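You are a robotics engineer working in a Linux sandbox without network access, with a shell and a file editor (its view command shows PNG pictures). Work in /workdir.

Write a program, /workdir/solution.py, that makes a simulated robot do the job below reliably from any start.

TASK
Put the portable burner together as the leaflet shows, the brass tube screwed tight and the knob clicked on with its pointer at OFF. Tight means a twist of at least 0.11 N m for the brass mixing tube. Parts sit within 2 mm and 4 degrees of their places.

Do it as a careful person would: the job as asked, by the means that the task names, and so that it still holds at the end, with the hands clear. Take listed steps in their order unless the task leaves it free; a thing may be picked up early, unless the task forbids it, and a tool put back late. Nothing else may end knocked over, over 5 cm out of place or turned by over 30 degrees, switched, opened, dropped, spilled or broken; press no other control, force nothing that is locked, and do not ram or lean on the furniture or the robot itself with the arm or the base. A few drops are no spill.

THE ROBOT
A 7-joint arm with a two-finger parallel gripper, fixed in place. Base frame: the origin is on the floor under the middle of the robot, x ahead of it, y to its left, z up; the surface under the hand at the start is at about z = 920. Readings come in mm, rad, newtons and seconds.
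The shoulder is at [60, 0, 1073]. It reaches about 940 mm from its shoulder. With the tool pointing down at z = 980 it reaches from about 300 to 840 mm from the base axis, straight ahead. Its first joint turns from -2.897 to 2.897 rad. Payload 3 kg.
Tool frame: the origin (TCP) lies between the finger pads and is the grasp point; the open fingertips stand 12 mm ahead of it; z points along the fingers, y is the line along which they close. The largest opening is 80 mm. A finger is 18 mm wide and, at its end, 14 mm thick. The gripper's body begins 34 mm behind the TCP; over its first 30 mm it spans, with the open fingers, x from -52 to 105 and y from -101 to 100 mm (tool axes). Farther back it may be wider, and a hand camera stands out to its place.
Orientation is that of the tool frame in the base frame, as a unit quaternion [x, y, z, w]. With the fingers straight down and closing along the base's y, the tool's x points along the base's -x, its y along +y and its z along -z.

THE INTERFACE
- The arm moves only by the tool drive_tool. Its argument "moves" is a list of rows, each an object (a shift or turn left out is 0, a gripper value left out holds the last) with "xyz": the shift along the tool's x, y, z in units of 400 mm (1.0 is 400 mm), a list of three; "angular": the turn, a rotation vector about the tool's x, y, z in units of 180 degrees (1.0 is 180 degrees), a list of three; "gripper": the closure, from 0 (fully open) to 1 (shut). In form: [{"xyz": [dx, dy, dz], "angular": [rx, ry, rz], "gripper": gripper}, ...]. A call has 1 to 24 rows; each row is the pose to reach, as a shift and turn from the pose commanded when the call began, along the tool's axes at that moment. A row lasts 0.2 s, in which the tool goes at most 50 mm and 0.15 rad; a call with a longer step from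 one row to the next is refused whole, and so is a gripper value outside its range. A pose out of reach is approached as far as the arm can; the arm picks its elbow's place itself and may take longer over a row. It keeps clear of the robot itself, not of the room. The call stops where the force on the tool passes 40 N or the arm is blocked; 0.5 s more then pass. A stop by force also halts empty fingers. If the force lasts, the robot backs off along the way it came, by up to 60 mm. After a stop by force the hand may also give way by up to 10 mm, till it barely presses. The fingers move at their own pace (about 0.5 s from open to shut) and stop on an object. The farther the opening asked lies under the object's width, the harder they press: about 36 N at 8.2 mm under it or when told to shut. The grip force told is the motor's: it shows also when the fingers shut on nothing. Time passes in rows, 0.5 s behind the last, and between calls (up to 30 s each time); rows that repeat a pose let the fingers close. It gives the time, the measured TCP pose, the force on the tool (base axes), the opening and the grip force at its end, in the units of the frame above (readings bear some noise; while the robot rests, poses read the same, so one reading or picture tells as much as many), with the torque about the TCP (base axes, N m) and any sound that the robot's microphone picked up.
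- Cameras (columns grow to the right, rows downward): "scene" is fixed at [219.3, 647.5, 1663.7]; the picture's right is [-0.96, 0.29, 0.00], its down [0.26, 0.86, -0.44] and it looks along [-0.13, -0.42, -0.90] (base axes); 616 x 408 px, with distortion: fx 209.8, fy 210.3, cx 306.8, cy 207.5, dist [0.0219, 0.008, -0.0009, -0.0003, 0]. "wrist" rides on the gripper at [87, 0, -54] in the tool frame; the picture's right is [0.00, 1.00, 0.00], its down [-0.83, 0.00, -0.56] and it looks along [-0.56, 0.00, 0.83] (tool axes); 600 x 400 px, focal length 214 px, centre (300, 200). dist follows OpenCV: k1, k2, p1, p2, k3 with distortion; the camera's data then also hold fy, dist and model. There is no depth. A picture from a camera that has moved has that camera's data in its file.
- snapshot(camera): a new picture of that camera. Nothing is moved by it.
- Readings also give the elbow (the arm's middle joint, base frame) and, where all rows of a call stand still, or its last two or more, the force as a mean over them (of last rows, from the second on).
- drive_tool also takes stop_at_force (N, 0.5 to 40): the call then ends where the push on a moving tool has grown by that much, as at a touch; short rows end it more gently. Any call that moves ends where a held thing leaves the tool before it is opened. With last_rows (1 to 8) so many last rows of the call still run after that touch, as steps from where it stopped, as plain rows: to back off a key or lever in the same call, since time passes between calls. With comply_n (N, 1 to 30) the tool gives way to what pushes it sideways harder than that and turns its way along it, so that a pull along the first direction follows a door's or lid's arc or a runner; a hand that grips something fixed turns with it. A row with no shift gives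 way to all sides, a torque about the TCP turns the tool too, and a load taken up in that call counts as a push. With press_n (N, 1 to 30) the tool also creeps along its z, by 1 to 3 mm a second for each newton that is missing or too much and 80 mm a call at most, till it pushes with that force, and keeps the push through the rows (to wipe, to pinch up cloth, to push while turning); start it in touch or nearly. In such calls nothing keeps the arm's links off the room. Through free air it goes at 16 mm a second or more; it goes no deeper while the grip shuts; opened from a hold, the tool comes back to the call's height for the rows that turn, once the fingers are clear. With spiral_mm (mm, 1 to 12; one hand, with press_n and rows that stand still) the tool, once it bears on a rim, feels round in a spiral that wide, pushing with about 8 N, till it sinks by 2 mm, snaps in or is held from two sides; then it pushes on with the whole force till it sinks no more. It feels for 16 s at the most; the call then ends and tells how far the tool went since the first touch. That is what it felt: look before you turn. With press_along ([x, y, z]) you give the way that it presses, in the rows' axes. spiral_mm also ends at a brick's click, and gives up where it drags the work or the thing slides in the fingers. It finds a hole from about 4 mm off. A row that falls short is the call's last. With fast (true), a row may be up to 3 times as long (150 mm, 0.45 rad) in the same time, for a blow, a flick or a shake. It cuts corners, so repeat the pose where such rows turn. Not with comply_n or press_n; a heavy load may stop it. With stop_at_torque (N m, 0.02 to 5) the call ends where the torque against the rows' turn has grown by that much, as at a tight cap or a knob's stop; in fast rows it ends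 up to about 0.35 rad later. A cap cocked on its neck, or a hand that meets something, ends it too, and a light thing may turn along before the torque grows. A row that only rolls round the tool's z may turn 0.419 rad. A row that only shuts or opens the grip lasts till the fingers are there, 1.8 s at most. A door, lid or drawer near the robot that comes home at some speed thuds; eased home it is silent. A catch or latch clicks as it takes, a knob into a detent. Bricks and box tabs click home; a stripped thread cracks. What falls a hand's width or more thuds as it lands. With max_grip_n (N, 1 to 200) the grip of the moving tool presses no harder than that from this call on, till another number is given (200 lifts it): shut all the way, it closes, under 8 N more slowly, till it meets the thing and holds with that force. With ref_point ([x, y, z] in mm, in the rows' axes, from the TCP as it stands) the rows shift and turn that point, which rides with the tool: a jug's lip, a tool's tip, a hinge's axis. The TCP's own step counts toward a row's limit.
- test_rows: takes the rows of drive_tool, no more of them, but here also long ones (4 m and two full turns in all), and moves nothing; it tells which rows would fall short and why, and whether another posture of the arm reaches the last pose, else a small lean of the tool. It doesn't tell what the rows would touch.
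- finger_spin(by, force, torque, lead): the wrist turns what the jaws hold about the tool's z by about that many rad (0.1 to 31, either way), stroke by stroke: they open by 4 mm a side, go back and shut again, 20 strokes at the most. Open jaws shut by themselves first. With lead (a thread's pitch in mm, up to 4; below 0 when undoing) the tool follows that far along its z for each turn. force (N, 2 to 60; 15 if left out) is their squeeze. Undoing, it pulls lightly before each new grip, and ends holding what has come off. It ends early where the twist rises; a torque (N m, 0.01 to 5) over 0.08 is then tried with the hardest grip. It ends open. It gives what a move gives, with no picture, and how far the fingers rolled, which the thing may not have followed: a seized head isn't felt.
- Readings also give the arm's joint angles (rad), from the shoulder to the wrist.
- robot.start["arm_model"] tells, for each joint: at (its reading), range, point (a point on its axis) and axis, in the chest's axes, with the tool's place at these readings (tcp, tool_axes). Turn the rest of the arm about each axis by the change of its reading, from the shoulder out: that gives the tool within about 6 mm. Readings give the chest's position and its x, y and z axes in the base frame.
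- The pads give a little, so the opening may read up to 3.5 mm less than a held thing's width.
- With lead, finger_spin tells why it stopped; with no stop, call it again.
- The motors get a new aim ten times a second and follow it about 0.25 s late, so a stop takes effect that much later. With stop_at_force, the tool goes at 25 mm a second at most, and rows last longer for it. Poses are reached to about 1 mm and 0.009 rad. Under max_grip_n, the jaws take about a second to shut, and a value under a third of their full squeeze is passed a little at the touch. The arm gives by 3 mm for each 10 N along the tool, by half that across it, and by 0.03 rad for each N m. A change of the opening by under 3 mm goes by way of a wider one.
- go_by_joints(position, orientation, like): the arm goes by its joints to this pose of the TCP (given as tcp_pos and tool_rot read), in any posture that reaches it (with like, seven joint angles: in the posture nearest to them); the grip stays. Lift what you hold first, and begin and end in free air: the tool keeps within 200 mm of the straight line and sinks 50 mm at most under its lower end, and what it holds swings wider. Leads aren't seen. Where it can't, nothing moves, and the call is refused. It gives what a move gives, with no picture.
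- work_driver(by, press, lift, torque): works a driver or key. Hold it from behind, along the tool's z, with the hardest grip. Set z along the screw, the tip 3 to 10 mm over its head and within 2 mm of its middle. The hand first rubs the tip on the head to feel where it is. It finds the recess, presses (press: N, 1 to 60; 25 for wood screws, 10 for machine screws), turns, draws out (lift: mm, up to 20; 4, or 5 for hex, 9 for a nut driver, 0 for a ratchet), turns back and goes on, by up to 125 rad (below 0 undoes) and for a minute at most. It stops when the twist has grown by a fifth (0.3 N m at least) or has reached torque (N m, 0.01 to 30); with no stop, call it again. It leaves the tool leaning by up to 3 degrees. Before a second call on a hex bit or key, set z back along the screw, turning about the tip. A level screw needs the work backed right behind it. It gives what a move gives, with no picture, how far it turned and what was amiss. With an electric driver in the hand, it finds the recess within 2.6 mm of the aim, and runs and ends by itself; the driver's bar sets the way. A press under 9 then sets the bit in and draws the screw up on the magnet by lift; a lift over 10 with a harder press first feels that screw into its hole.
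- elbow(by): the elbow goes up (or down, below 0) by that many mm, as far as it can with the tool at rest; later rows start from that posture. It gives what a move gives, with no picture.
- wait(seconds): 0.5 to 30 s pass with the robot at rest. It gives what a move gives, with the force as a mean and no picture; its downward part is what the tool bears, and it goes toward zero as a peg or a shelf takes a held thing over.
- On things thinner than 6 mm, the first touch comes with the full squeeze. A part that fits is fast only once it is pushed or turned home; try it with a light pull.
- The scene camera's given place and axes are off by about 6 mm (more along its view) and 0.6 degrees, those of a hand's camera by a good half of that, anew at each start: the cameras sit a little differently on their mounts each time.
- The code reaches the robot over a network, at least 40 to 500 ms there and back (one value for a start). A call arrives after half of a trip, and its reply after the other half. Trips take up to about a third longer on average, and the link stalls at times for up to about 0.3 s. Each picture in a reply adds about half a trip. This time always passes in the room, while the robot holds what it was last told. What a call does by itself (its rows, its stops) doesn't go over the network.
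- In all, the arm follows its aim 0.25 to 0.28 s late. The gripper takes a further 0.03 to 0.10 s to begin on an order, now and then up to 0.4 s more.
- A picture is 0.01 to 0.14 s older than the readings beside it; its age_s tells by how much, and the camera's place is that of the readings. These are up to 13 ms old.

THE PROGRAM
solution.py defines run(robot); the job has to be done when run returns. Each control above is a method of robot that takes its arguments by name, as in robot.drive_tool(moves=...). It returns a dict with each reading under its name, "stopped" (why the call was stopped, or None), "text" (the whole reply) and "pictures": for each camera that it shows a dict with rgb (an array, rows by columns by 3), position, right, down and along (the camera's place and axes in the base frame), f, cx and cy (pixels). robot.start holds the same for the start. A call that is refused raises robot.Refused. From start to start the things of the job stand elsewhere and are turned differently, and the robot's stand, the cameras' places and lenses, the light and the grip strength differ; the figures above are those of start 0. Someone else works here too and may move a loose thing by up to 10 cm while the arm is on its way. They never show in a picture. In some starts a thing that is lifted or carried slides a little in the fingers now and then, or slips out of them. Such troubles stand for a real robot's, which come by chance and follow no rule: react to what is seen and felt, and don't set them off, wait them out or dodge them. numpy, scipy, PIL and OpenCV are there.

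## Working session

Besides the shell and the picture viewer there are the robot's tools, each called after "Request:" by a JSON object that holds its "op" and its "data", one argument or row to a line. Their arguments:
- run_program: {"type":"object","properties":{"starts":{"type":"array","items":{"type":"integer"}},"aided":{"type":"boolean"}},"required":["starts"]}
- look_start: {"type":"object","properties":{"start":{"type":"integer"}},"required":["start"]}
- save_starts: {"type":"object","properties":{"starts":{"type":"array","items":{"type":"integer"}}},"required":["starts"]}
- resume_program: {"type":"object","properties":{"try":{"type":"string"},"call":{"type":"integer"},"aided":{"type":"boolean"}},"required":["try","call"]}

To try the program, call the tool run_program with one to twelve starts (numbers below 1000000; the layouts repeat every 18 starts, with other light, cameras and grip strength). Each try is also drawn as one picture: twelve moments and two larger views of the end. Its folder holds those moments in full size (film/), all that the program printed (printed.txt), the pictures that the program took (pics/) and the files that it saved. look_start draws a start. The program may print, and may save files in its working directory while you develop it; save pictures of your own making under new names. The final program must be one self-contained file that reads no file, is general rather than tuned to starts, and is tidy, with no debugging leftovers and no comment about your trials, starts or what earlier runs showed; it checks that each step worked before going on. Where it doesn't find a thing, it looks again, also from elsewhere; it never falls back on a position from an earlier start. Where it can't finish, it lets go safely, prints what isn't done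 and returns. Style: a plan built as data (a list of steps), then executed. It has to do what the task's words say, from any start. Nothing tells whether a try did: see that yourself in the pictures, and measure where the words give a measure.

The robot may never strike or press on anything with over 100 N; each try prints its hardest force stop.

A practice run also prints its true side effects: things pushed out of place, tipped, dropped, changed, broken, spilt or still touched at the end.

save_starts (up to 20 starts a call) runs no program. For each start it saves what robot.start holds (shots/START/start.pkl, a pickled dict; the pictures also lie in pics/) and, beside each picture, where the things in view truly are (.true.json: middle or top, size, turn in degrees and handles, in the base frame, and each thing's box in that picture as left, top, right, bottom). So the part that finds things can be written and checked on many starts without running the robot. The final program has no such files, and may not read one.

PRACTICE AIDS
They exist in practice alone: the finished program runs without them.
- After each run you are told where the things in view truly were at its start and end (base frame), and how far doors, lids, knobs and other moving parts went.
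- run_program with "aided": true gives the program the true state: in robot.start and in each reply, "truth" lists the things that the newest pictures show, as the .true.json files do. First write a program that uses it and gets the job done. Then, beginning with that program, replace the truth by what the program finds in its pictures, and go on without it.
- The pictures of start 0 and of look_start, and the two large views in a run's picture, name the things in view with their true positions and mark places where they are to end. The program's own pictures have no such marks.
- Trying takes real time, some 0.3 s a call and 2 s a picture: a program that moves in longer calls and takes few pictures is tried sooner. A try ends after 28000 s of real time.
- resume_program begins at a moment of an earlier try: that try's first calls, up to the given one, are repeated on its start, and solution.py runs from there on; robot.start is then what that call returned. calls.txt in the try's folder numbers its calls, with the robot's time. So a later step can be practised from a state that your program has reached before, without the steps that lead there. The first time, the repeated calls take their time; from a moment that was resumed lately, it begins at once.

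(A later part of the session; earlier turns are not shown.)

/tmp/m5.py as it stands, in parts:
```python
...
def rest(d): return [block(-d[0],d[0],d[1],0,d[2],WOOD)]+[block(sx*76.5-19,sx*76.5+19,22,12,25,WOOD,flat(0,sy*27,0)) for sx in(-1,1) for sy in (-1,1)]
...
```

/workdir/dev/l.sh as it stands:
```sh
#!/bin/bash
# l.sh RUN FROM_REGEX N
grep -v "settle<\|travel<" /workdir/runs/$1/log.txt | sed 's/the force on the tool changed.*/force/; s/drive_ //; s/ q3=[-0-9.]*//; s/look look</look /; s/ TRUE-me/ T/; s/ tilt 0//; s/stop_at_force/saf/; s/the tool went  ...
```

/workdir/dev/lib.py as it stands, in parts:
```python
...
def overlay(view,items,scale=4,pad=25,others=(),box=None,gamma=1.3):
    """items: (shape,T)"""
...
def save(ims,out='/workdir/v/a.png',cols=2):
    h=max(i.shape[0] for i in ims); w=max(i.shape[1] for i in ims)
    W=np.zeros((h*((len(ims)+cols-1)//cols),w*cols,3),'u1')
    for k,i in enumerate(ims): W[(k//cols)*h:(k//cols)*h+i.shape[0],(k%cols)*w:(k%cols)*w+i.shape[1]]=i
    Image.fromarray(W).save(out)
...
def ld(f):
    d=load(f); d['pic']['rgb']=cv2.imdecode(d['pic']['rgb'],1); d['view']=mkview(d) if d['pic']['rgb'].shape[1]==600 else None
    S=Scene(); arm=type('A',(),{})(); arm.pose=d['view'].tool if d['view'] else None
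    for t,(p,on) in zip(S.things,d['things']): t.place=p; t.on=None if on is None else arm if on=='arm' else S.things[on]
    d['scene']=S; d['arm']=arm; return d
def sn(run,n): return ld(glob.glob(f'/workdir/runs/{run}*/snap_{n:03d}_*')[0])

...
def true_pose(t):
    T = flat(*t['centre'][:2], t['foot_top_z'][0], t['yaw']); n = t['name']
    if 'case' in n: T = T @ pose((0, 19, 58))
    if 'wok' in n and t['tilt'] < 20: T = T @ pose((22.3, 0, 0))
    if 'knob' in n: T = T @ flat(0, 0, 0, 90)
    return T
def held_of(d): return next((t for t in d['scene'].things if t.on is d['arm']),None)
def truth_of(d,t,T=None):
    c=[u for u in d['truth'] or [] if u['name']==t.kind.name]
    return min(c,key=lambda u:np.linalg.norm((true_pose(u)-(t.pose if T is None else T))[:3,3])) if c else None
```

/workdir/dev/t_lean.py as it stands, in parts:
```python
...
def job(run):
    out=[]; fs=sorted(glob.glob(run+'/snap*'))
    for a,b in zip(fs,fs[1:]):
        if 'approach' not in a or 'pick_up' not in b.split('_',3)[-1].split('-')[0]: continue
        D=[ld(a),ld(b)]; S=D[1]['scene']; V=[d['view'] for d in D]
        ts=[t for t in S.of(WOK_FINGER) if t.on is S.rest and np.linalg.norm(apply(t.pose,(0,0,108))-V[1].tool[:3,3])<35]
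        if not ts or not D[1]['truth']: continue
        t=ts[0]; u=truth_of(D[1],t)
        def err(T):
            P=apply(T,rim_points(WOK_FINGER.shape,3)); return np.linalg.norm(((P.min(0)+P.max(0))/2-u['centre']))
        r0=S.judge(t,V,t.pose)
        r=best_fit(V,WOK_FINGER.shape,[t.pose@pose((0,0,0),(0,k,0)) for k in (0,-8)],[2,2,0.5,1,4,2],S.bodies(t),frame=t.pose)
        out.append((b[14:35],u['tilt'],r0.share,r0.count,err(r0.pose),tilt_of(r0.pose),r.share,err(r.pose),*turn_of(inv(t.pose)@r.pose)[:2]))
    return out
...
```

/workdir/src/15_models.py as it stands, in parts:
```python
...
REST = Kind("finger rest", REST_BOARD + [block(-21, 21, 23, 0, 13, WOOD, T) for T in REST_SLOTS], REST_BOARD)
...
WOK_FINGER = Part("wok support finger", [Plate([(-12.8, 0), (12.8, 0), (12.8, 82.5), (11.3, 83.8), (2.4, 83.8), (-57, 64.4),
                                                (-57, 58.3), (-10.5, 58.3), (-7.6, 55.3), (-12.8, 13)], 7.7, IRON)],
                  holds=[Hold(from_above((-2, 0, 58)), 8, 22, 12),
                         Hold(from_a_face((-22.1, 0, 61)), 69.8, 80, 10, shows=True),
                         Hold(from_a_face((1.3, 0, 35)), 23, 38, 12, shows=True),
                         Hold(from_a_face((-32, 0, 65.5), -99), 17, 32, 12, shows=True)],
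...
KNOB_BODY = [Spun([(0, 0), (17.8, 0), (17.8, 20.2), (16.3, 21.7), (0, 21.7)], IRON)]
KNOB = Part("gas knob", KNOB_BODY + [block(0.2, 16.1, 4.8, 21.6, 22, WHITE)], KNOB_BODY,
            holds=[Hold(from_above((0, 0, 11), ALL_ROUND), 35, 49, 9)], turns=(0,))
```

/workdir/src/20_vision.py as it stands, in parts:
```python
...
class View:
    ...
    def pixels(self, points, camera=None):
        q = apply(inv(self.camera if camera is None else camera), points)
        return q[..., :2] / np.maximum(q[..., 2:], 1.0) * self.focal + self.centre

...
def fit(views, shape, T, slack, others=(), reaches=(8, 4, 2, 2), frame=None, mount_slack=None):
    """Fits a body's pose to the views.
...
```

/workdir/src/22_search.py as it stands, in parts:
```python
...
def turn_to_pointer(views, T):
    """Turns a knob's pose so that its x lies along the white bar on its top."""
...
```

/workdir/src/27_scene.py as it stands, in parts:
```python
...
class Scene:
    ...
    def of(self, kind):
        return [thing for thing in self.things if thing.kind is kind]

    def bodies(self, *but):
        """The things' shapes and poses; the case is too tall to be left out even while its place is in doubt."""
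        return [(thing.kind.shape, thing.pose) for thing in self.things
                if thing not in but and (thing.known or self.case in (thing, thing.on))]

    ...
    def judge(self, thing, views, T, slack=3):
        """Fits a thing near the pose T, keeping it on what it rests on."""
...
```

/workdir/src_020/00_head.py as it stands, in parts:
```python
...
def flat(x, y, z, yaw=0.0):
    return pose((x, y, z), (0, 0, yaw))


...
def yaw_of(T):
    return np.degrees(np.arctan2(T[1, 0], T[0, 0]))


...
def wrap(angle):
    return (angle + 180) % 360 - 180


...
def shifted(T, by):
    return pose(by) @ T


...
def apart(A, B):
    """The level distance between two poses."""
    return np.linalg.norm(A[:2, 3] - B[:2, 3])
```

```bash
cd /workdir; export OMP_NUM_THREADS=1 OPENBLAS_NUM_THREADS=1
sed -i 's/\[t.pose@pose((0,0,0),(0,k,0)) for k in (0,-8)\],\[2,2,0.5,1,4,2\]/[t.pose@pose((0,0,0),k) for k in ((0,0,0),(0,-8,0),(0,8,0),(8,0,0),(-8,0,0))],[2,2,0.5,2,2,2]/' dev/t_lean.py; python3 dev/t_lean.py
cat > /tmp/a.py <<'E'
exec(open('/workdir/dev/lib.py').read())
ims=[]
for run,n in (('022_start10',173),('022_start21',147),('022_start9',258)):
  for k in (-2,0):
    d=sn(run,n+k); v=d['view']; S=d['scene']; u=[u for u in d['truth'] if 'wok' in u['name'] and 3<u['tilt']<20]; print(u[:2])
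    p=v.pixels(np.array(u[0]['centre'])); box=np.r_[np.maximum(p-(80,80),0),p+(80,80)].astype(int)
    ims.append(overlay(v,[(t.kind.shape,t.pose) for t in S.of(WOK_FINGER) if t.place is not None and t.on is S.rest],box=box,scale=2.4,others=[(REST.shape,S.rest.pose)]))
save(ims,cols=4)
E
python3 /tmp/a.py | cut -c1-260
```

```text
92
[[  0.     0.71 112.     0.07   0.04   0.72   0.05  -2.53  -6.26]
 [  0.     0.75 127.46   0.1    0.06   0.76   0.16  -1.29  -6.09]
 [  0.     0.92 163.     0.57   0.21   0.93   0.64   0.05  -0.28]
 [  0.     1.   248.     1.19   0.66   1.     3.3    2.8    1.9 ]
 [  0.     1.   248.     2.12   0.93   1.     5.87   3.46   5.94]]
022_start10/snap_173_ [7.0, 0.7, 176.0, 4.3, 1.0, 0.8, 3.2, -4.8, -0.5]
022_start21/snap_147_ [8.0, 0.7, 207.0, 5.2, 0.2, 0.7, 4.4, 0.8, 0.1]
022_start9/snap_258_p [10.0, 0.8, 179.0, 6.1, 0.2, 0.7, 5.4, -0.3, -0.8]
[]Traceback (most recent call last):
  File "/tmp/a.py", line 6, in <module>
    p=v.pixels(np.array(u[0]['centre'])); box=np.r_[np.maximum(p-(80,80),0),p+(80,80)].astype(int)
                        ~^^^
IndexError: list index out of range
```

View /workdir/v/a.png

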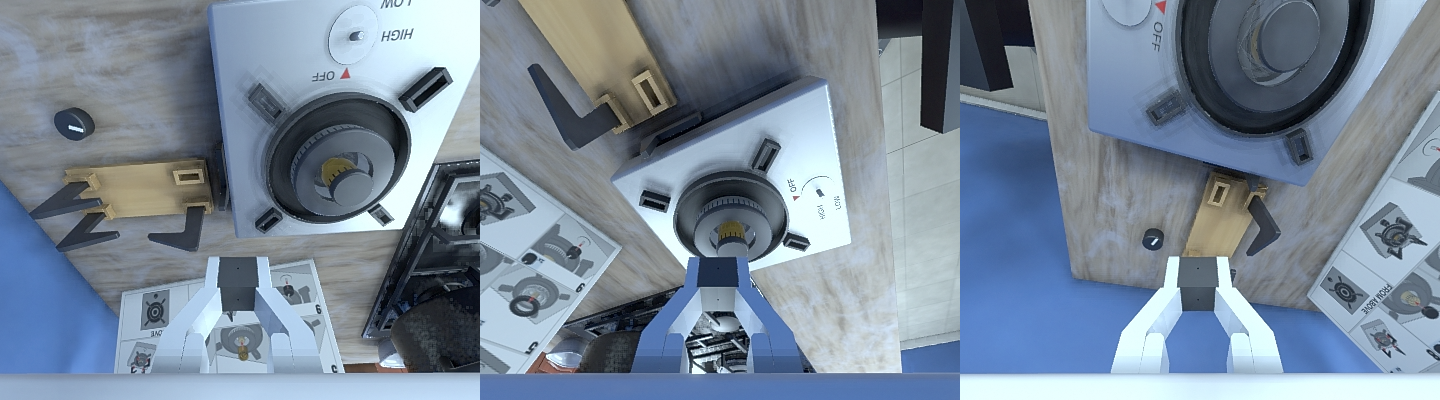

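```bash
cd /workdir; export OMP_NUM_THREADS=1 OPENBLAS_NUM_THREADS=1; dev/l.sh 022_start21 "===== gas knob" 32 150 | tail -19
cat > dev/t_knob.py <<'E'
exec(open('/workdir/dev/lib.py').read())
def job(f):
    d=ld(f); h=held_of(d)
    if h is None or h.kind is not KNOB or not d['truth']: return None
    v=d['view']; S=d['scene']; u=truth_of(d,h); y=yaw_of(true_pose(u)); out=[]
    for tw,dz in ((0,0),(14,0),(-25,3)):
        T=shifted(h.pose,(0,0,dz))@flat(0,0,0,tw); r=S.judge(h,[v],T)
        out+=[wrap(yaw_of(r.pose)-y),r.share,r.count]
    return (f[14:35],wrap(yaw_of(h.pose)-y),*out)
from multiprocessing import Pool
fs=sorted(f for r in ('018','019','020','022') for f in glob.glob(f'/workdir/runs/{r}*/snap*bring_over*'))
with Pool(2) as p: R=[r for r in p.map(job,fs,4) if r]
A=np.array([r[1:] for r in R]); print(len(A)); print(np.percentile(A,(0,5,50,95,100),axis=0)); print(A.std(0))
for r in R:
    if max(abs(np.array(r[2::3])))>2.5: print(r[0],np.array(r[1:]).round(1).tolist())
E
python3 dev/t_knob.py
```

```text
 hold [ 6.7 -0. 25.2] lean [-24.1 0. ] T [-0.7 -0.1 0. ] yaw 1
 judge case [423.5 362.4] moved 0.5 share 0.86/118 T [-0.2 0. 0. ] yaw 0
481 1346.1 set_down<fit_part n7 {'saf': 4} p=[ 329.5 284.5 1023.2] F=[-0.3 -0.7 -0.2] gap=34.1 
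483 1349.0 set_down<fit_part n14 {'saf': 4} p=[ 330.7 283.8 1017.3] F=[ 1.1 -0.5 0.5] gap=34.1 stopped in row 6: force
 miss [ 0.7 0.4 11.6] turn [ 0.2 0.2 -0.3]
484 1351.5 press<click_on n10 {'press_n': 11} p=[ 331. 283.2 1005.7] F=[ 3.1 -4.3 11.6] gap=34.1 heard: snap
 miss [ 1.1 -0.3 0. ] turn [-0. -0.1 -0.3]
485 1353.7 click_on<fit_part n8 p=[ 331. 283.2 1005.7] F=[ 6.7 -1.5 -0.2] gap=34.1 
486 1355.1 click_on<fit_part n9 {'saf': 3} p=[ 330.1 283.5 1006.6] F=[ 0. -0.9 2.5] gap=34.1 heard: pop | stopped in row 4: force
487 1356.4 open_to<let_go n1 p=[ 329.5 283.8 1005.5] F=[-0.4 0.5 -0.8] gap=43.1 
488 1358.6 withdraw<fit_part n8 p=[ 329. 283.3 1046.7] F=[-1.1 0.7 -0.4] gap=43.1 
489 look fit_part<advance
 MOVED gas knob [332.0, 284.0, 1029.0] -> [335.0, 285.0, 992.0] yaw -48.0 -49.0
 judge case [423.3 362.6] moved 0.2 share 0.92/111 T [-0. -0.1 0. ] yaw 0
 SEATED gas knob [ 2.1 -1.6 0. ] r[ 0. 0. -1.9] share 0.70/93 views 1 T [ 1.2 -0.8 1. ] yaw 0 cpu 747
491 look look_at<check_seats
 judge case [423.3 362.1] moved 0.5 share 0.94/302 T [0. 0.4 0. ] yaw 0
 SEATED gas knob [-0.1 -0.4 0. ] r[0. 0. 0.9] share 0.59/177 views 2 T [1. 0. 1.] yaw 0 cpu 749
493 look look_at<check_seats
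41
[[-14.99  -8.39   0.49  51.    -9.51   0.49  49.   -26.09   0.26  34.  ]
 [ -3.25  -8.33   0.53  54.    -8.22   0.58  55.    -5.72   0.51  52.  ]
 [  0.11  -0.02   0.77  69.    -0.2    0.75  68.     1.71   0.58  67.  ]
 [  1.77   2.96   0.95  81.     2.33   0.96  81.     8.13   0.63  80.  ]
 [  3.01  11.96   0.98  84.    10.86   1.    83.     8.66   0.63  82.  ]]
[2.92 3.99 0.13 9.04 3.85 0.13 8.77 5.59 0.06 9.56]
018_start40/snap_273_ [3.0, 12.0, 0.7, 60.0, 10.9, 0.8, 61.0, -5.7, 0.6, 57.0]
018_start40/snap_293_ [0.1, -0.1, 0.9, 67.0, 1.5, 0.8, 67.0, 3.1, 0.6, 66.0]
018_start53/snap_288_ [-3.3, -8.3, 0.9, 54.0, -5.9, 1.0, 55.0, 7.0, 0.5, 55.0]
018_start53/snap_306_ [1.2, 1.9, 0.6, 73.0, 2.1, 0.6, 73.0, 3.7, 0.6, 71.0]
019_start39/snap_369_ [-0.7, -5.3, 0.9, 51.0, -6.8, 1.0, 51.0, 8.7, 0.6, 52.0]
019_start57/snap_253_ [-1.1, -4.1, 0.9, 54.0, -6.1, 0.9, 55.0, 8.1, 0.6, 49.0]
020_start41/snap_237_ [-2.8, -8.3, 0.9, 58.0, -9.4, 0.9, 57.0, 7.2, 0.6, 57.0]
020_start58/snap_255_ [2.0, 4.3, 1.0, 56.0, 5.5, 1.0, 56.0, -7.2, 0.6, 58.0]
020_start58/snap_274_ [-0.1, -1.2, 0.8, 69.0, -1.4, 0.8, 70.0, 2.7, 0.6, 64.0]
020_start59/snap_279_ [-3.0, -8.4, 1.0, 56.0, -5.5, 1.0, 57.0, 8.6, 0.6, 57.0]
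020_start61/snap_257_ [-1.1, 2.6, 0.8, 83.0, -0.2, 0.8, 81.0, 1.7, 0.5, 78.0]
020_start71/snap_219_ [-2.0, -7.6, 0.9, 57.0, -5.0, 1.0, 56.0, 6.0, 0.6, 54.0]
020_start71/snap_236_ [1.6, 3.0, 0.7, 68.0, -0.5, 0.7, 68.0, 2.0, 0.6, 70.0]
022_start10/snap_386_ [0.5, 0.1, 0.8, 81.0, 2.3, 0.8, 82.0, 2.9, 0.6, 80.0]
022_start17/snap_369_ [-1.9, -6.3, 0.9, 55.0, -8.2, 0.9, 55.0, 6.6, 0.5, 53.0]
022_start21/snap_480_ [-1.1, -6.4, 0.5, 51.0, -5.3, 0.6, 49.0, -26.1, 0.3, 34.0]
022_start3/snap_374_b [-15.0, -8.3, 0.9, 55.0, -9.5, 0.9, 56.0, 6.2, 0.5, 57.0]
022_start3/snap_392_b [-8.3, 0.5, 0.6, 57.0, -0.9, 0.7, 65.0, 4.4, 0.6, 55.0]
022_start5/snap_433_b [0.8, -2.8, 0.7, 72.0, -3.0, 0.7, 72.0, -1.7, 0.6, 69.0]
```

```bash
cd /workdir; export OMP_NUM_THREADS=1 OPENBLAS_NUM_THREADS=1; grep -h "click_on" runs/0{18,19,20,22}*/log.txt | grep -o "press<click_on\|heard: [a-z, ]*" | sort | uniq -c; grep -h "heard" runs/0{18,19,20,22}*/log.txt | sed -E 's/^ *[0-9]+ +[0-9.]+ [a-z_]+ ([a-z_<]+).*(heard: [a-z, ]*).*/\1 \2/' | sort | uniq -c; grep -h -A2 "press<click_on" runs/0{19,20,22}*/log.txt | grep "click_on<" | grep -o "F=\[[^]]*\]" | tr -s ' ' | tr '\n' ' '
cat > dev/t_knob.py <<'E'
exec(open('/workdir/dev/lib.py').read())
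POINTER=KNOB.shape[1:]
def job(f):
    d=ld(f); S=d['scene']; h=S.of(KNOB)[0]; v=d['view']
    if not d['truth'] or h.place is None: return None
    mode=0 if 'bring_over' in f and held_of(d) is h else 1 if 'pick_up-' in f and apart(v.tool,h.pose)<20 and h.on is None else 2 if h.on is S.case else None
    u=truth_of(d,h)
    if mode is None or u is None or apart(true_pose(u),h.pose)>5: return None
    y=yaw_of(true_pose(u)); out=[]; others=S.bodies(h)
    for tw,dz in ((0,0),(14,0),(-25,3)):
        T=shifted(h.pose,(0,0,dz*(mode==0)))@flat(0,0,0,tw)
        body=fit([v],KNOB_BODY,T,[3,3,0,0,0,0],others,(5,3,2,2)).pose
        r=fit([v],POINTER,turn_to_pointer([v],body),[2,2,0,0,0,15],others+[(KNOB_BODY,body)],(5,4,3,2,2,2))
        out+=[wrap(yaw_of(r.pose)-y),r.share,r.count]
    return (f[14:35],mode,wrap(yaw_of(S.judge(h,[v],h.pose).pose)-y),*out)
from multiprocessing import Pool
fs=sorted(f for r in ('018','019','020','022') for f in glob.glob(f'/workdir/runs/{r}*/snap*') if 'bring_over' in f or 'pick_up-' in f or 'check_seats' in f)
with Pool(2) as p: R=[r for r in p.map(job,fs,4) if r]
for mode in range(3):
    A=np.array([r[2:] for r in R if r[1]==mode]); print(mode,len(A)); print(np.percentile(A,(0,5,50,95,100),axis=0)); print(A.std(0))
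for r in R:
    if max(abs(np.array(r[3::3])))>3 and r[1]<2: print(r[0],np.array(r[1:]).round(1).tolist())
E
python3 dev/t_knob.py
```

```text
      1 heard: pop
      2 heard: pop 
     15 heard: snap
      1 heard: snap 
     31 press<click_on
      1 click_on<fit_part heard: pop
      2 click_on<fit_part heard: pop 
      1 click_on<fit_part heard: snap
      1 click_on<fit_part heard: snap 
     14 press<click_on heard: snap
     16 set_down<fit_part heard: snap 
      3 travel<bring_over heard: thud
     10 travel<bring_over heard: thud 
F=[-3.9 -5.5 -1.1] F=[ 7.9 2.3 -2.1] F=[ 0. -0.8 1.9] F=[-4.6 -1.1 3. ] F=[-0.4 1. 2.4] F=[ 3.1 -1.9 -2. ] F=[ 2.9 -6.3 -0.5] F=[-2.3 -0.1 3.2] F=[-3.4 3.1 -0.3] F=[1.1 2. 2.4] F=[0.7 3.4 2. ] F=[ 0. -0.3 0.7] F=[ 0.4 -2.8 0.9] F=[ 0.2 0.5 -0.3] F=[-3.4 -4.8 2.1] F=[-1.3 -4.7 -0.9] F=[ 0.8 3.2 -0.8] F=[ 6.7 -1.5 -0.2] F=[ 2.2 -3.3 1.8] F=[ 3.5 -0.7 3. ] F=[-3.8 1.7 1.2] F=[ 0.3 -0.9 2.3] 0 41
[[ -8.39  -7.63   0.33   3.    -5.36   0.33   3.   -26.1    0.     4.  ]
 [ -8.33  -2.85   0.47   7.    -2.05   0.47   7.    -1.86   0.43   9.  ]
 [ -0.02   0.15   0.73  30.     0.     0.67  30.     0.17   0.53  30.  ]
 [  2.96   3.18   1.    30.     3.14   1.    30.     4.47   1.    32.  ]
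 [ 11.96   3.83   1.    30.     3.7    1.    30.     4.81   1.    32.  ]]
[3.99 1.98 0.2  9.6  1.72 0.21 9.65 4.59 0.21 8.94]
1 32
[[-3.15 -3.17  0.53  7.   -3.23  0.53  7.   -3.25  0.53  7.  ]
 [-2.76 -0.93  0.53  7.55 -1.93  0.53  7.55 -1.95  0.53  7.55]
 [ 0.16  0.21  1.   30.    0.13  1.   30.    0.16  1.   30.  ]
 [ 2.04  0.98  1.   30.    0.9   1.   30.    0.89  1.   30.  ]
 [ 2.37  1.32  1.   32.    1.22  1.   32.    1.18  1.   32.  ]]
[1.49 0.81 0.17 9.17 0.96 0.18 9.17 0.96 0.18 9.17]
2 56
[[-2.69 -2.24  0.89 27.   -1.29  0.89 27.   -1.32  0.89 27.  ]
 [-1.54 -0.48  0.89 29.   -0.42  0.89 29.   -0.41  0.89 29.  ]
 [ 1.25  0.32  1.   32.    0.37  1.   32.    0.37  1.   32.  ]
 [ 3.3   1.43  1.   36.    1.53  1.   36.    1.54  1.   36.  ]
 [ 3.66  2.21  1.   36.    2.57  1.   36.    2.55  1.   36.  ]]
[1.5  0.72 0.03 2.62 0.69 0.03 2.58 0.7  0.03 2.58]
018_start36/snap_410_ [0.0, -1.6, -0.8, 0.5, 30.0, 3.7, 0.5, 30.0, -0.7, 0.6, 30.0]
018_start40/snap_273_ [0.0, 12.0, 2.9, 0.9, 11.0, 2.7, 0.9, 11.0, -3.3, 1.0, 11.0]
018_start40/snap_293_ [0.0, -0.1, -1.1, 0.9, 30.0, 1.9, 0.9, 30.0, 4.6, 0.5, 23.0]
019_start39/snap_369_ [0.0, -5.3, -1.5, 0.9, 8.0, -1.6, 0.9, 8.0, 3.8, 0.7, 9.0]
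019_start57/snap_271_ [0.0, 0.8, 1.0, 0.8, 30.0, 1.1, 0.8, 30.0, 4.4, 0.4, 23.0]
020_start59/snap_279_ [0.0, -8.4, -0.8, 1.0, 11.0, -0.5, 1.0, 11.0, 3.2, 1.0, 11.0]
020_start59/snap_289_ [1.0, 1.3, -3.2, 0.7, 30.0, -3.2, 0.7, 30.0, -3.3, 0.7, 30.0]
020_start60/snap_234_ [0.0, -0.8, -3.4, 0.6, 30.0, -0.2, 0.5, 30.0, -0.8, 0.5, 28.0]
020_start61/snap_257_ [0.0, 2.6, 3.2, 0.7, 30.0, 3.1, 0.6, 30.0, 0.3, 0.6, 32.0]
020_start64/snap_231_ [0.0, 1.9, 3.8, 0.6, 30.0, -0.4, 0.5, 30.0, -0.4, 0.6, 30.0]
020_start66/snap_222_ [1.0, -1.3, 0.9, 0.8, 30.0, -3.2, 0.9, 30.0, -3.2, 0.9, 30.0]
020_start71/snap_236_ [0.0, 3.0, 1.0, 0.5, 30.0, 0.1, 0.5, 30.0, 4.8, 0.3, 30.0]
022_start10/snap_386_ [0.0, 0.1, 3.2, 0.8, 30.0, 3.3, 0.8, 30.0, 4.5, 0.6, 32.0]
022_start21/snap_480_ [0.0, -6.4, -7.6, 0.3, 3.0, -5.4, 0.3, 3.0, -26.1, 0.0, 4.0]
022_start9/snap_395_b [0.0, -1.1, 2.5, 0.7, 30.0, 2.5, 0.7, 30.0, 4.0, 0.5, 30.0]
```

```bash
cd /workdir && wc -l src/*.py dev/*.py | tail -60 && cat src/0*.py | head -400
```

```text
    86 src/00_head.py
    29 src/05_paint.py
   120 src/10_solids.py
   154 src/15_models.py
   163 src/20_vision.py
    99 src/22_search.py
    37 src/25_relief.py
   114 src/27_scene.py
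   130 src/30_arm.py
    83 src/35_plan.py
    48 src/45_steps.py
   436 src/50_job.py
    49 dev/ba.py
    61 dev/base.py
    57 dev/dbg.py
    11 dev/drops.py
    15 dev/e1.py
    30 dev/e10.py
    15 dev/e11.py
    14 dev/e12.py
    21 dev/e13.py
    15 dev/e14.py
     7 dev/e15.py
    15 dev/e16.py
    20 dev/e17.py
     6 dev/e18.py
    10 dev/e19.py
    27 dev/e2.py
     9 dev/e20.py
    10 dev/e21.py
    21 dev/e3.py
    37 dev/e4.py
    23 dev/e5.py
     9 dev/e6.py
     7 dev/e7.py
    41 dev/e8.py
     7 dev/e9.py
   113 dev/lib.py
    79 dev/log.py
    34 dev/meas.py
    19 dev/mkresume.py
    19 dev/mont.py
    21 dev/ortho.py
    26 dev/t_fallen.py
    26 dev/t_find.py
    31 dev/t_hover.py
    22 dev/t_knob.py
    20 dev/t_lean.py
    23 dev/t_lying.py
    35 dev/t_plan.py
    26 dev/t_seat.py
    35 dev/t_seat2.py
    24 dev/t_wokhold.py
    31 dev/x_lay.py
    12 dev/x_resume.py
  2632 total
"""Puts the portable burner together as its leaflet shows.

Every part is found by fitting its outline to the hand camera's pictures, is
measured again in the fingers, set down by feel and checked in its place.
Lengths are in mm, angles in degrees, poses are 4 x 4 matrices.
"""
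from copy import copy
from dataclasses import dataclass

import cv2
import numpy as np
from scipy import ndimage
from scipy.spatial.transform import Rotation


class Setback(Exception):
    """Something went wrong that another attempt may put right."""


class Stuck(Exception):
    """The job can't be finished."""


# ---------------------------------------------------------------- poses

def pose(xyz=(0, 0, 0), turn=(0, 0, 0)):
    """A shift and a rotation vector in degrees, as a matrix."""
    T = np.eye(4)
    T[:3, :3] = Rotation.from_rotvec(np.radians(turn)).as_matrix()
    T[:3, 3] = xyz
    return T


def flat(x, y, z, yaw=0.0):
    return pose((x, y, z), (0, 0, yaw))


def inv(T):
    return np.linalg.inv(T)


def apply(T, points):
    return np.asarray(points, float) @ T[:3, :3].T + T[:3, 3]


def turn_of(T):
    return np.degrees(Rotation.from_matrix(T[:3, :3]).as_rotvec())


def yaw_of(T):
    return np.degrees(np.arctan2(T[1, 0], T[0, 0]))


def tilt_of(T):
    return np.degrees(np.arccos(np.clip(T[2, 2], -1, 1)))


def wrap(angle):
    return (angle + 180) % 360 - 180


def unit(v):
    v = np.asarray(v, float)
    return v / np.maximum(np.linalg.norm(v, axis=-1, keepdims=True), 1e-9)


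def heading(angle):
    a = np.radians(angle)
    return np.stack([np.cos(a), np.sin(a), 0 * a], -1)


def shifted(T, by):
    return pose(by) @ T


def bearing_in(A, B):
    """The way from pose A to pose B, about A's z."""
    x, y, _ = apply(inv(A), B[:3, 3])
    return np.degrees(np.arctan2(y, x))


def apart(A, B):
    """The level distance between two poses."""
    return np.linalg.norm(A[:2, 3] - B[:2, 3])


# ---------------------------------------------------------------- paints

COUNTER, IRON, BRASS, BORE, STEEL, RIM, SHADE, WOOD, WHITE, RED, BLUE, HIDDEN = range(12)

GREY, YELLOWNESS, REDNESS = (0.33, 0.34, 0.33), (0.25, 0.15, -1.0), (0.6, -0.6, -0.4)

# A paint's least and greatest lightness and warmth, as logarithms of the ratio to the counter around it.
TINTS = {COUNTER: (-0.7, 0.5, -0.2, 0.25), IRON: (-9, 0.1, -9, -0.06), BRASS: (-9, 9, 0.3, 9),
         RIM: (0.1, 9, -9, 0), SHADE: (-9, 9, -9, -0.03), WHITE: (0.1, 9, -9, 0)}


def contrast_table():
    """For two paints: the mix of red, green and blue that is higher on the first than on the second."""
    table = np.zeros((HIDDEN + 1, HIDDEN + 1, 3))
    pairs = [(p, IRON, GREY) for p in (STEEL, RIM, WHITE)]
    pairs += [(BRASS, p, YELLOWNESS) for p in (COUNTER, STEEL, RIM, SHADE, BLUE, WHITE)]
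    pairs += [(BRASS, p, (0.8, 0.3, -0.5)) for p in (IRON, BORE)]
    pairs += [(COUNTER, IRON, (1.2, 0.3, -0.8)), (WOOD, IRON, (0.7, 0.3, 0)), (WOOD, COUNTER, (0.8, 0.2, -1.0)),
              (RIM, SHADE, GREY), (RIM, COUNTER, (-0.3, 0.2, 0.8)), (RED, STEEL, REDNESS),
              (WHITE, COUNTER, GREY), (WHITE, BLUE, (0.7, 0.3, 0)), (BLUE, COUNTER, (-0.8, 0, 0.7)),
              (BLUE, IRON, (-0.3, 0.2, 0.8))]
    for high, low, mix in pairs:
        table[high, low], table[low, high] = mix, np.negative(mix)
    return table


CONTRAST = contrast_table()
```

```bash
cd /workdir && cat src/10_solids.py src/15_models.py
```

```text
# ---------------------------------------------------------------- shapes

class Spun:
    """A closed (radius, height) outline spun about z; a paint for each of its sides."""

    def __init__(self, outline, paint, at=np.eye(4)):
        self.a = np.array(outline, float)
        self.b = np.roll(self.a, -1, 0)
        self.paints = np.broadcast_to(paint, len(self.a))
        self.at = at

    def hit(self, eye, rays):
        """How far each ray goes till it meets the solid, and the paint there."""
        far = np.full((len(self.a), len(rays)), np.inf)
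        for k, ((r0, z0), (r1, z1)) in enumerate(zip(self.a, self.b)):
            if z0 == z1:
                t = (z0 - eye[2]) / rays[:, 2]
                r = np.linalg.norm(eye[:2] + t[:, None] * rays[:, :2], axis=1)
                far[k] = np.where(((r - r0) * (r - r1) <= 0) & (t > 0), t, np.inf)
            elif r0 or r1:
                slope = (r1 - r0) / (z1 - z0)
                r, dr = r0 + slope * (eye[2] - z0), slope * rays[:, 2]
                a = (rays[:, :2] ** 2).sum(1) - dr ** 2
                b = rays[:, :2] @ eye[:2] - r * dr
                root = np.sqrt(b * b - a * (eye[:2] @ eye[:2] - r * r))
                for t in ((-b - root) / a, (-b + root) / a):
                    z = eye[2] + t * rays[:, 2]
                    far[k] = np.where(((z - z0) * (z - z1) <= 0) & (t > 0) & (t < far[k]), t, far[k])
        return far.min(0), self.paints[far.argmin(0)]

    def edges(self, eye, spacing):
        """Points and directions along its rims and along its sides as the eye sees them."""
        points, along = [], []
        for (r0, z0), (r1, z1) in zip(self.a, self.b):
            if r0 > 0:
                angles = np.linspace(0, 360, int(np.clip(2 * np.pi * r0 / spacing, 16, 120)), endpoint=False)
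                points.append(r0 * heading(angles) + (0, 0, z0))
                along.append(heading(angles + 90))
            if r0 == r1 and 0 < r0 < np.hypot(*eye[:2]) and z1 - z0 > 2:
                heights = np.arange(z0 + 1, z1 - 0.5, spacing)
                for side in (-1, 1):
                    angle = np.arctan2(eye[1], eye[0]) + side * np.arccos(r0 / np.hypot(*eye[:2]))
                    points.append(r0 * heading(np.degrees(angle)) + np.outer(heights, (0, 0, 1)))
                    along.append(np.tile((0.0, 0, 1), (len(heights), 1)))
        return np.concatenate(points), np.concatenate(along)


class Plate:
    """A closed (x, z) outline, drawn out along y to the given thickness."""

    def __init__(self, outline, thick, paint, at=np.eye(4)):
        self.a = np.array(outline, float)
        self.b = np.roll(self.a, -1, 0)
        self.half, self.paint, self.at = thick / 2, paint, at

    def hit(self, eye, rays):
        far = np.full(len(rays), np.inf)
        t_face = (np.copysign(self.half, eye[1]) - eye[1]) / rays[:, 1]
        x, z = eye[0] + t_face * rays[:, 0], eye[2] + t_face * rays[:, 2]
        on_face = np.zeros(len(rays), bool)
        for (x0, z0), (x1, z1) in zip(self.a, self.b):
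            on_face ^= ((z0 > z) != (z1 > z)) & (x < x0 + (z - z0) * (x1 - x0) / (z1 - z0))
            cross = rays[:, 0] * (z1 - z0) - rays[:, 2] * (x1 - x0)
            t = ((x0 - eye[0]) * (z1 - z0) - (z0 - eye[2]) * (x1 - x0)) / cross
            s = ((x0 - eye[0]) * rays[:, 2] - (z0 - eye[2]) * rays[:, 0]) / cross
            met = (s >= 0) & (s <= 1) & (t > 0) & (t < far) & (abs(eye[1] + t * rays[:, 1]) <= self.half)
            far = np.where(met, t, far)
        far = np.where(on_face & (t_face > 0) & (t_face < far), t_face, far)
        return far, np.full(len(rays), self.paint)

    def edges(self, eye, spacing):
        lines = []
        for (x0, z0), (x1, z1) in zip(self.a, self.b):
            h = self.half
            lines += [((x0, y, z0), (x1, y, z1)) for y in (-h, h)] + [((x0, -h, z0), (x0, h, z0))]
        points, along = [np.zeros((0, 3))], [np.zeros((0, 3))]
        for start, end in np.array(lines):
            length = np.linalg.norm(end - start)
            if length > 2.5:
                n = int(np.clip(length / spacing, 1, 30))
                share = 0.5 + (np.arange(n) + 0.5 - n / 2) / n * (length - 2) / length
                points.append(start + np.outer(share, end - start))
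                along.append(np.tile(unit(end - start), (n, 1)))
        return np.concatenate(points), np.concatenate(along)


def block(x0, x1, thick, z0, z1, paint, at=np.eye(4)):
    return Plate([(x0, z0), (x1, z0), (x1, z1), (x0, z1)], thick, paint, at)


def disc(radius, z0, z1, paint, at=np.eye(4)):
    return Spun([(0, z0), (radius, z0), (radius, z1), (0, z1)], paint, at)


def moved(shape, T):
    solids = [copy(solid) for solid in shape]
    for solid in solids:
        solid.at = T @ solid.at
    return solids


def rim_points(shape, spacing):
    """Points along all edges of a shape."""
    return np.concatenate([apply(solid.at, solid.edges(np.zeros(3), spacing)[0]) for solid in shape])


def cast(eye, rays, bodies):
    """For each ray: the distance to the first thing met, its paint and its index in bodies."""
    far = np.full(len(rays), np.inf)
    paint, owner = np.full(len(rays), COUNTER), np.full(len(rays), -1)
    with np.errstate(all="ignore"):
        for k, (shape, T) in enumerate(bodies):
            for solid in shape:
                back = inv(T @ solid.at)
                t, p = solid.hit(apply(back, eye), rays @ back[:3, :3].T)
                nearer = t < far
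                far[nearer], paint[nearer], owner[nearer] = t[nearer], p[nearer], k
    return far, paint, owner


# ---------------------------------------------------------------- the hand

CAMERA_ON_TOOL = pose((86.45, 0, -53.8), (0, -34.2, 0)) @ pose(turn=(0, 0, 90))
POINT_DOWN = pose(turn=(0, 180, 0))
SHOULDER = np.array([60.0, 0, 1073])
FINGERTIP = 12.0


def gripper_shape(gap):
    """What the hand hides in its own camera's pictures, with a little to spare."""
    finger = [(-1, 13), (15.5, 13), (17, -6), (28, -22), (28, -36), (12, -36), (10, -20), (-1, -7)]
    finger = np.add(finger, (gap / 2, 0))
    return [Plate(finger, 22, HIDDEN, flat(0, 0, 0, side)) for side in (90, -90)] + [
        block(-30, 24, 220, -100, -31, HIDDEN)]


def box_points(xs, ys, zs, spacing=6):
    """A lattice of points on the faces of a box."""
    axes = [np.linspace(low, high, int((high - low) / spacing) + 2) for low, high in (xs, ys, zs)]
    points = np.stack(np.meshgrid(*axes), -1).reshape(-1, 3)
    return points[((points == points.min(0)) | (points == points.max(0))).any(1)]


def finger_points(gap):
    one = np.concatenate([box_points((-9, 9), (gap / 2, gap / 2 + thick), zs)
                          for thick, zs in ((14, (-6, 12)), (20, (-14, -6)), (26, (-34, -14)))])
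    return np.concatenate([one, one * (1, -1, 1)])


HAND_POINTS = np.concatenate([
    box_points((-18, 18), (-101, 101), (-52, -34), 8),    # body
    box_points((-22, 22), (-101, 101), (-75, -52), 12),
    box_points((-31, 31), (-101, 101), (-105, -75), 20),
    box_points((-52, -22), (-16, 16), (-80, -44), 8),     # box on its back
    box_points((22, 75), (-8, 8), (-90, -62), 8),         # camera's arm
    box_points((69, 109), (-14, 14), (-75, -48), 8),      # camera
    box_points((80, 100), (-14, 14), (-48, -38), 8),
    rim_points([disc(46, -270, -100, HIDDEN)], 12)])      # wrist


def leaning(lean):
    """The tool's pose with the fingertips at the origin and the hand leaning towards x."""
    return pose(turn=(0, lean, 0)) @ POINT_DOWN @ pose((0, 0, -FINGERTIP))


def from_above(spot, yaws=(0, 180)):
    """Poses of the tool with the fingertips reaching down to a spot."""
    return [flat(*spot, yaw) @ pose((0, 0, 9 * abs(heading(lean)[1]))) @ leaning(lean)
            for lean in sorted(range(-30, 31, 5), key=abs) for yaw in yaws]


def from_a_face(spot, turn=0):
    """Poses of the tool across a plate that lies flat, with the fingertips just short of its lower face."""
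    return [pose(spot, (0, turn, 0)) @ flat(0, 0, 0, face)
            @ pose((9 * abs(heading(lean)[0]) - 1.6, 0, -6.4 * heading(2 * lean)[1])) @ leaning(lean) @ flat(0, 0, 0, roll)
            for lean in (90, 70, 110, 50, 45, 40) for face in (90, 270) for roll in (0, 180)]


@dataclass(eq=False)
class Hold:
    """A way to hold a part."""
    grips: list            # the poses that the tool may have in the part's frame
    width: float           # between the pads
    opening: float         # of the fingers as they come down
    release: float         # by how much they open to let go
    shows: bool = False    # whether the camera sees enough of the held part to measure it

    def suits(self, gap):
        return max(0.6, self.width - 2.5) < gap < self.width + 2.5


# ---------------------------------------------------------------- the things

TABLE_Z = 920.0
CASE_Z = TABLE_Z + 58
SLOT_ANGLES = (315, 225, 45, 135)
ALL_ROUND = tuple(range(0, 360, 5))
LYING = pose(turn=(-90, 0, 0))


@dataclass(eq=False)
class Kind:
    """A kind of thing: its shape and, if only some of that is to be searched for, that pattern."""
    name: str
    shape: list
    pattern: list = None


@dataclass(eq=False)
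class Part(Kind):
    """A kind of thing that gets picked up. Its frame lies in its foot."""
    holds: list = None
    turns: tuple = ALL_ROUND    # about its z, that leave the part the same
    rolls: tuple = (0,)         # about its x, in which it can lie on a flat surface

    def ways_to_lie(self, step):
        """Its poses on a flat surface, around the origin, with yaws that far apart."""
        ways = []
        for roll in self.rolls:
            rolled = pose(turn=(roll, 0, 0))
            rim = apply(rolled, rim_points(self.shape, 8))
            centred = shifted(rolled, -rim.min(0) - np.ptp(rim, axis=0) * (0.5, 0.5, 0))
            ways += [flat(0, 0, 0, yaw) @ centred for yaw in range(0, 360, step if len(self.turns) == 1 else 360)]
        return ways


# The case's frame lies in the foot of the jet, with y pointing from the valve stem to the jet.
SLOTS = [block(84.8, 119.3, 16.6, 0.4, 13.3, IRON, flat(0, 0, 0, angle)) for angle in SLOT_ANGLES]
JET = [Spun([(31, 0), (39, 0), (39, 12), (31, 12)], STEEL), disc(3.4, 0, 13, BRASS)]
HOUSING = [block(-118, 118, 258, TABLE_Z - CASE_Z, 0, STEEL, flat(0, -19, 0))]
OFF_MARK = (0, -90.3, 1)
CASE = Kind("case", SLOTS + JET + HOUSING + [
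    Plate([(0, -96.1), (4.5, -87.4), (-4.5, -87.4)], 0.2, RED, flat(0, 0, 0.9) @ LYING),
    Plate(8.6 * heading(np.arange(30, 390, 60))[:, :2], 3.6, BRASS, flat(0, 0, 2.3) @ LYING)], SLOTS + HOUSING)

REST_SLOTS = [flat(78 * sx, 27 * sy, 12, 90 - 90 * sx) for sx in (-1, 1) for sy in (-1, 1)]
REST_BOARD = [block(-100, 100, 89, 0, 12, WOOD)]
REST = Kind("finger rest", REST_BOARD + [block(-21, 21, 23, 0, 13, WOOD, T) for T in REST_SLOTS], REST_BOARD)

LEAFLET = Kind("leaflet", [Plate([(0, 0), (0, 3), (127, 266), (188, 0)], 420, WHITE, flat(0, 0, 0, 90))])
WALL = Kind("wall", [block(0, 400, 3000, 0, 900, BLUE)],
            [block(0, 40, 400, 0, 0.5, BLUE), block(12, 80, 440, 0, 1, HIDDEN)])
HOB = Kind("hob", [block(-600, 300, 185, 0, 58, HIDDEN, flat(0, 107, 0)),
                   block(-600, 300, 400, 0, 230, HIDDEN, flat(0, 400, 0))],
           [block(-200, 200, 40, 0, 4, IRON, flat(0, 20, 0)), block(-220, 220, 80, 0, 5, HIDDEN, flat(0, 52, 0))])

TUBE = Part("brass mixing tube", [Spun([(4, 0), (11, 0), (11, 26.5), (9.5, 28), (4, 28)], [BRASS] * 4 + [BORE])],
            holds=[Hold(from_above((0, 0, 12), (0,)), 21.4, 38, 10)])
DRIP_RING = Part("drip ring", [Spun([(41.8, 0), (75.8, 0), (75.8, 15.8), (72.5, 15.8), (72.5, 3), (44, 3), (44, 7.3),
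                                     (41.8, 7.3)], IRON)],
                 holds=[Hold(from_above((0, 73.8, 5.8)), 2, 16, 7, shows=True)])
LARGE_CROWN = Part("large burner crown", [Spun([(28.3, 0), (30.5, 0), (30.5, 6), (48, 6), (48, 24), (43.5, 24), (43.5, 13),
                                                (33.2, 13), (33.2, 24), (28.3, 24)],
                                               [SHADE] * 4 + [RIM] + [SHADE] * 3 + [RIM, SHADE])],
                   holds=[Hold(from_above((0, 37.6, 14)), 20.4, 36, 3.4, shows=True)])
CAP_RING = Part("cap ring", [Spun([(28.7, 6.5), (36, 6.5), (36, 0), (41, 0), (41, 6.5), (48.9, 6.5), (48.9, 12.3),
                                   (47, 14), (28.7, 14)], IRON)],
                holds=[Hold(from_above((0, 38.2, 7)), 21.2, 36, 3.4, shows=True)])
SMALL_CROWN = Part("small burner crown", [disc(17, 0, 28, BRASS)],
                   holds=[Hold(from_above((0, 0, 19), (0,)), 33.6, 48, 8)])
SMALL_CAP = Part("small burner cap", [Spun([(0, 0), (11, 0), (11, 7), (18.9, 7), (18.9, 13.4), (17.4, 15), (0, 15)], IRON)],
                 holds=[Hold(from_above((0, 0, 6), (0,)), 36.7, 51, 8)])
WOK_FINGER = Part("wok support finger", [Plate([(-12.8, 0), (12.8, 0), (12.8, 82.5), (11.3, 83.8), (2.4, 83.8), (-57, 64.4),
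                                                (-57, 58.3), (-10.5, 58.3), (-7.6, 55.3), (-12.8, 13)], 7.7, IRON)],
                  holds=[Hold(from_above((-2, 0, 58)), 8, 22, 12),
                         Hold(from_a_face((-22.1, 0, 61)), 69.8, 80, 10, shows=True),
                         Hold(from_a_face((1.3, 0, 35)), 23, 38, 12, shows=True),
                         Hold(from_a_face((-32, 0, 65.5), -99), 17, 32, 12, shows=True)],
                  turns=(0,), rolls=(0, 90, -90))
KNOB_BODY = [Spun([(0, 0), (17.8, 0), (17.8, 20.2), (16.3, 21.7), (0, 21.7)], IRON)]
KNOB = Part("gas knob", KNOB_BODY + [block(0.2, 16.1, 4.8, 21.6, 22, WHITE)], KNOB_BODY,
            holds=[Hold(from_above((0, 0, 11), ALL_ROUND), 35, 49, 9)], turns=(0,))
```

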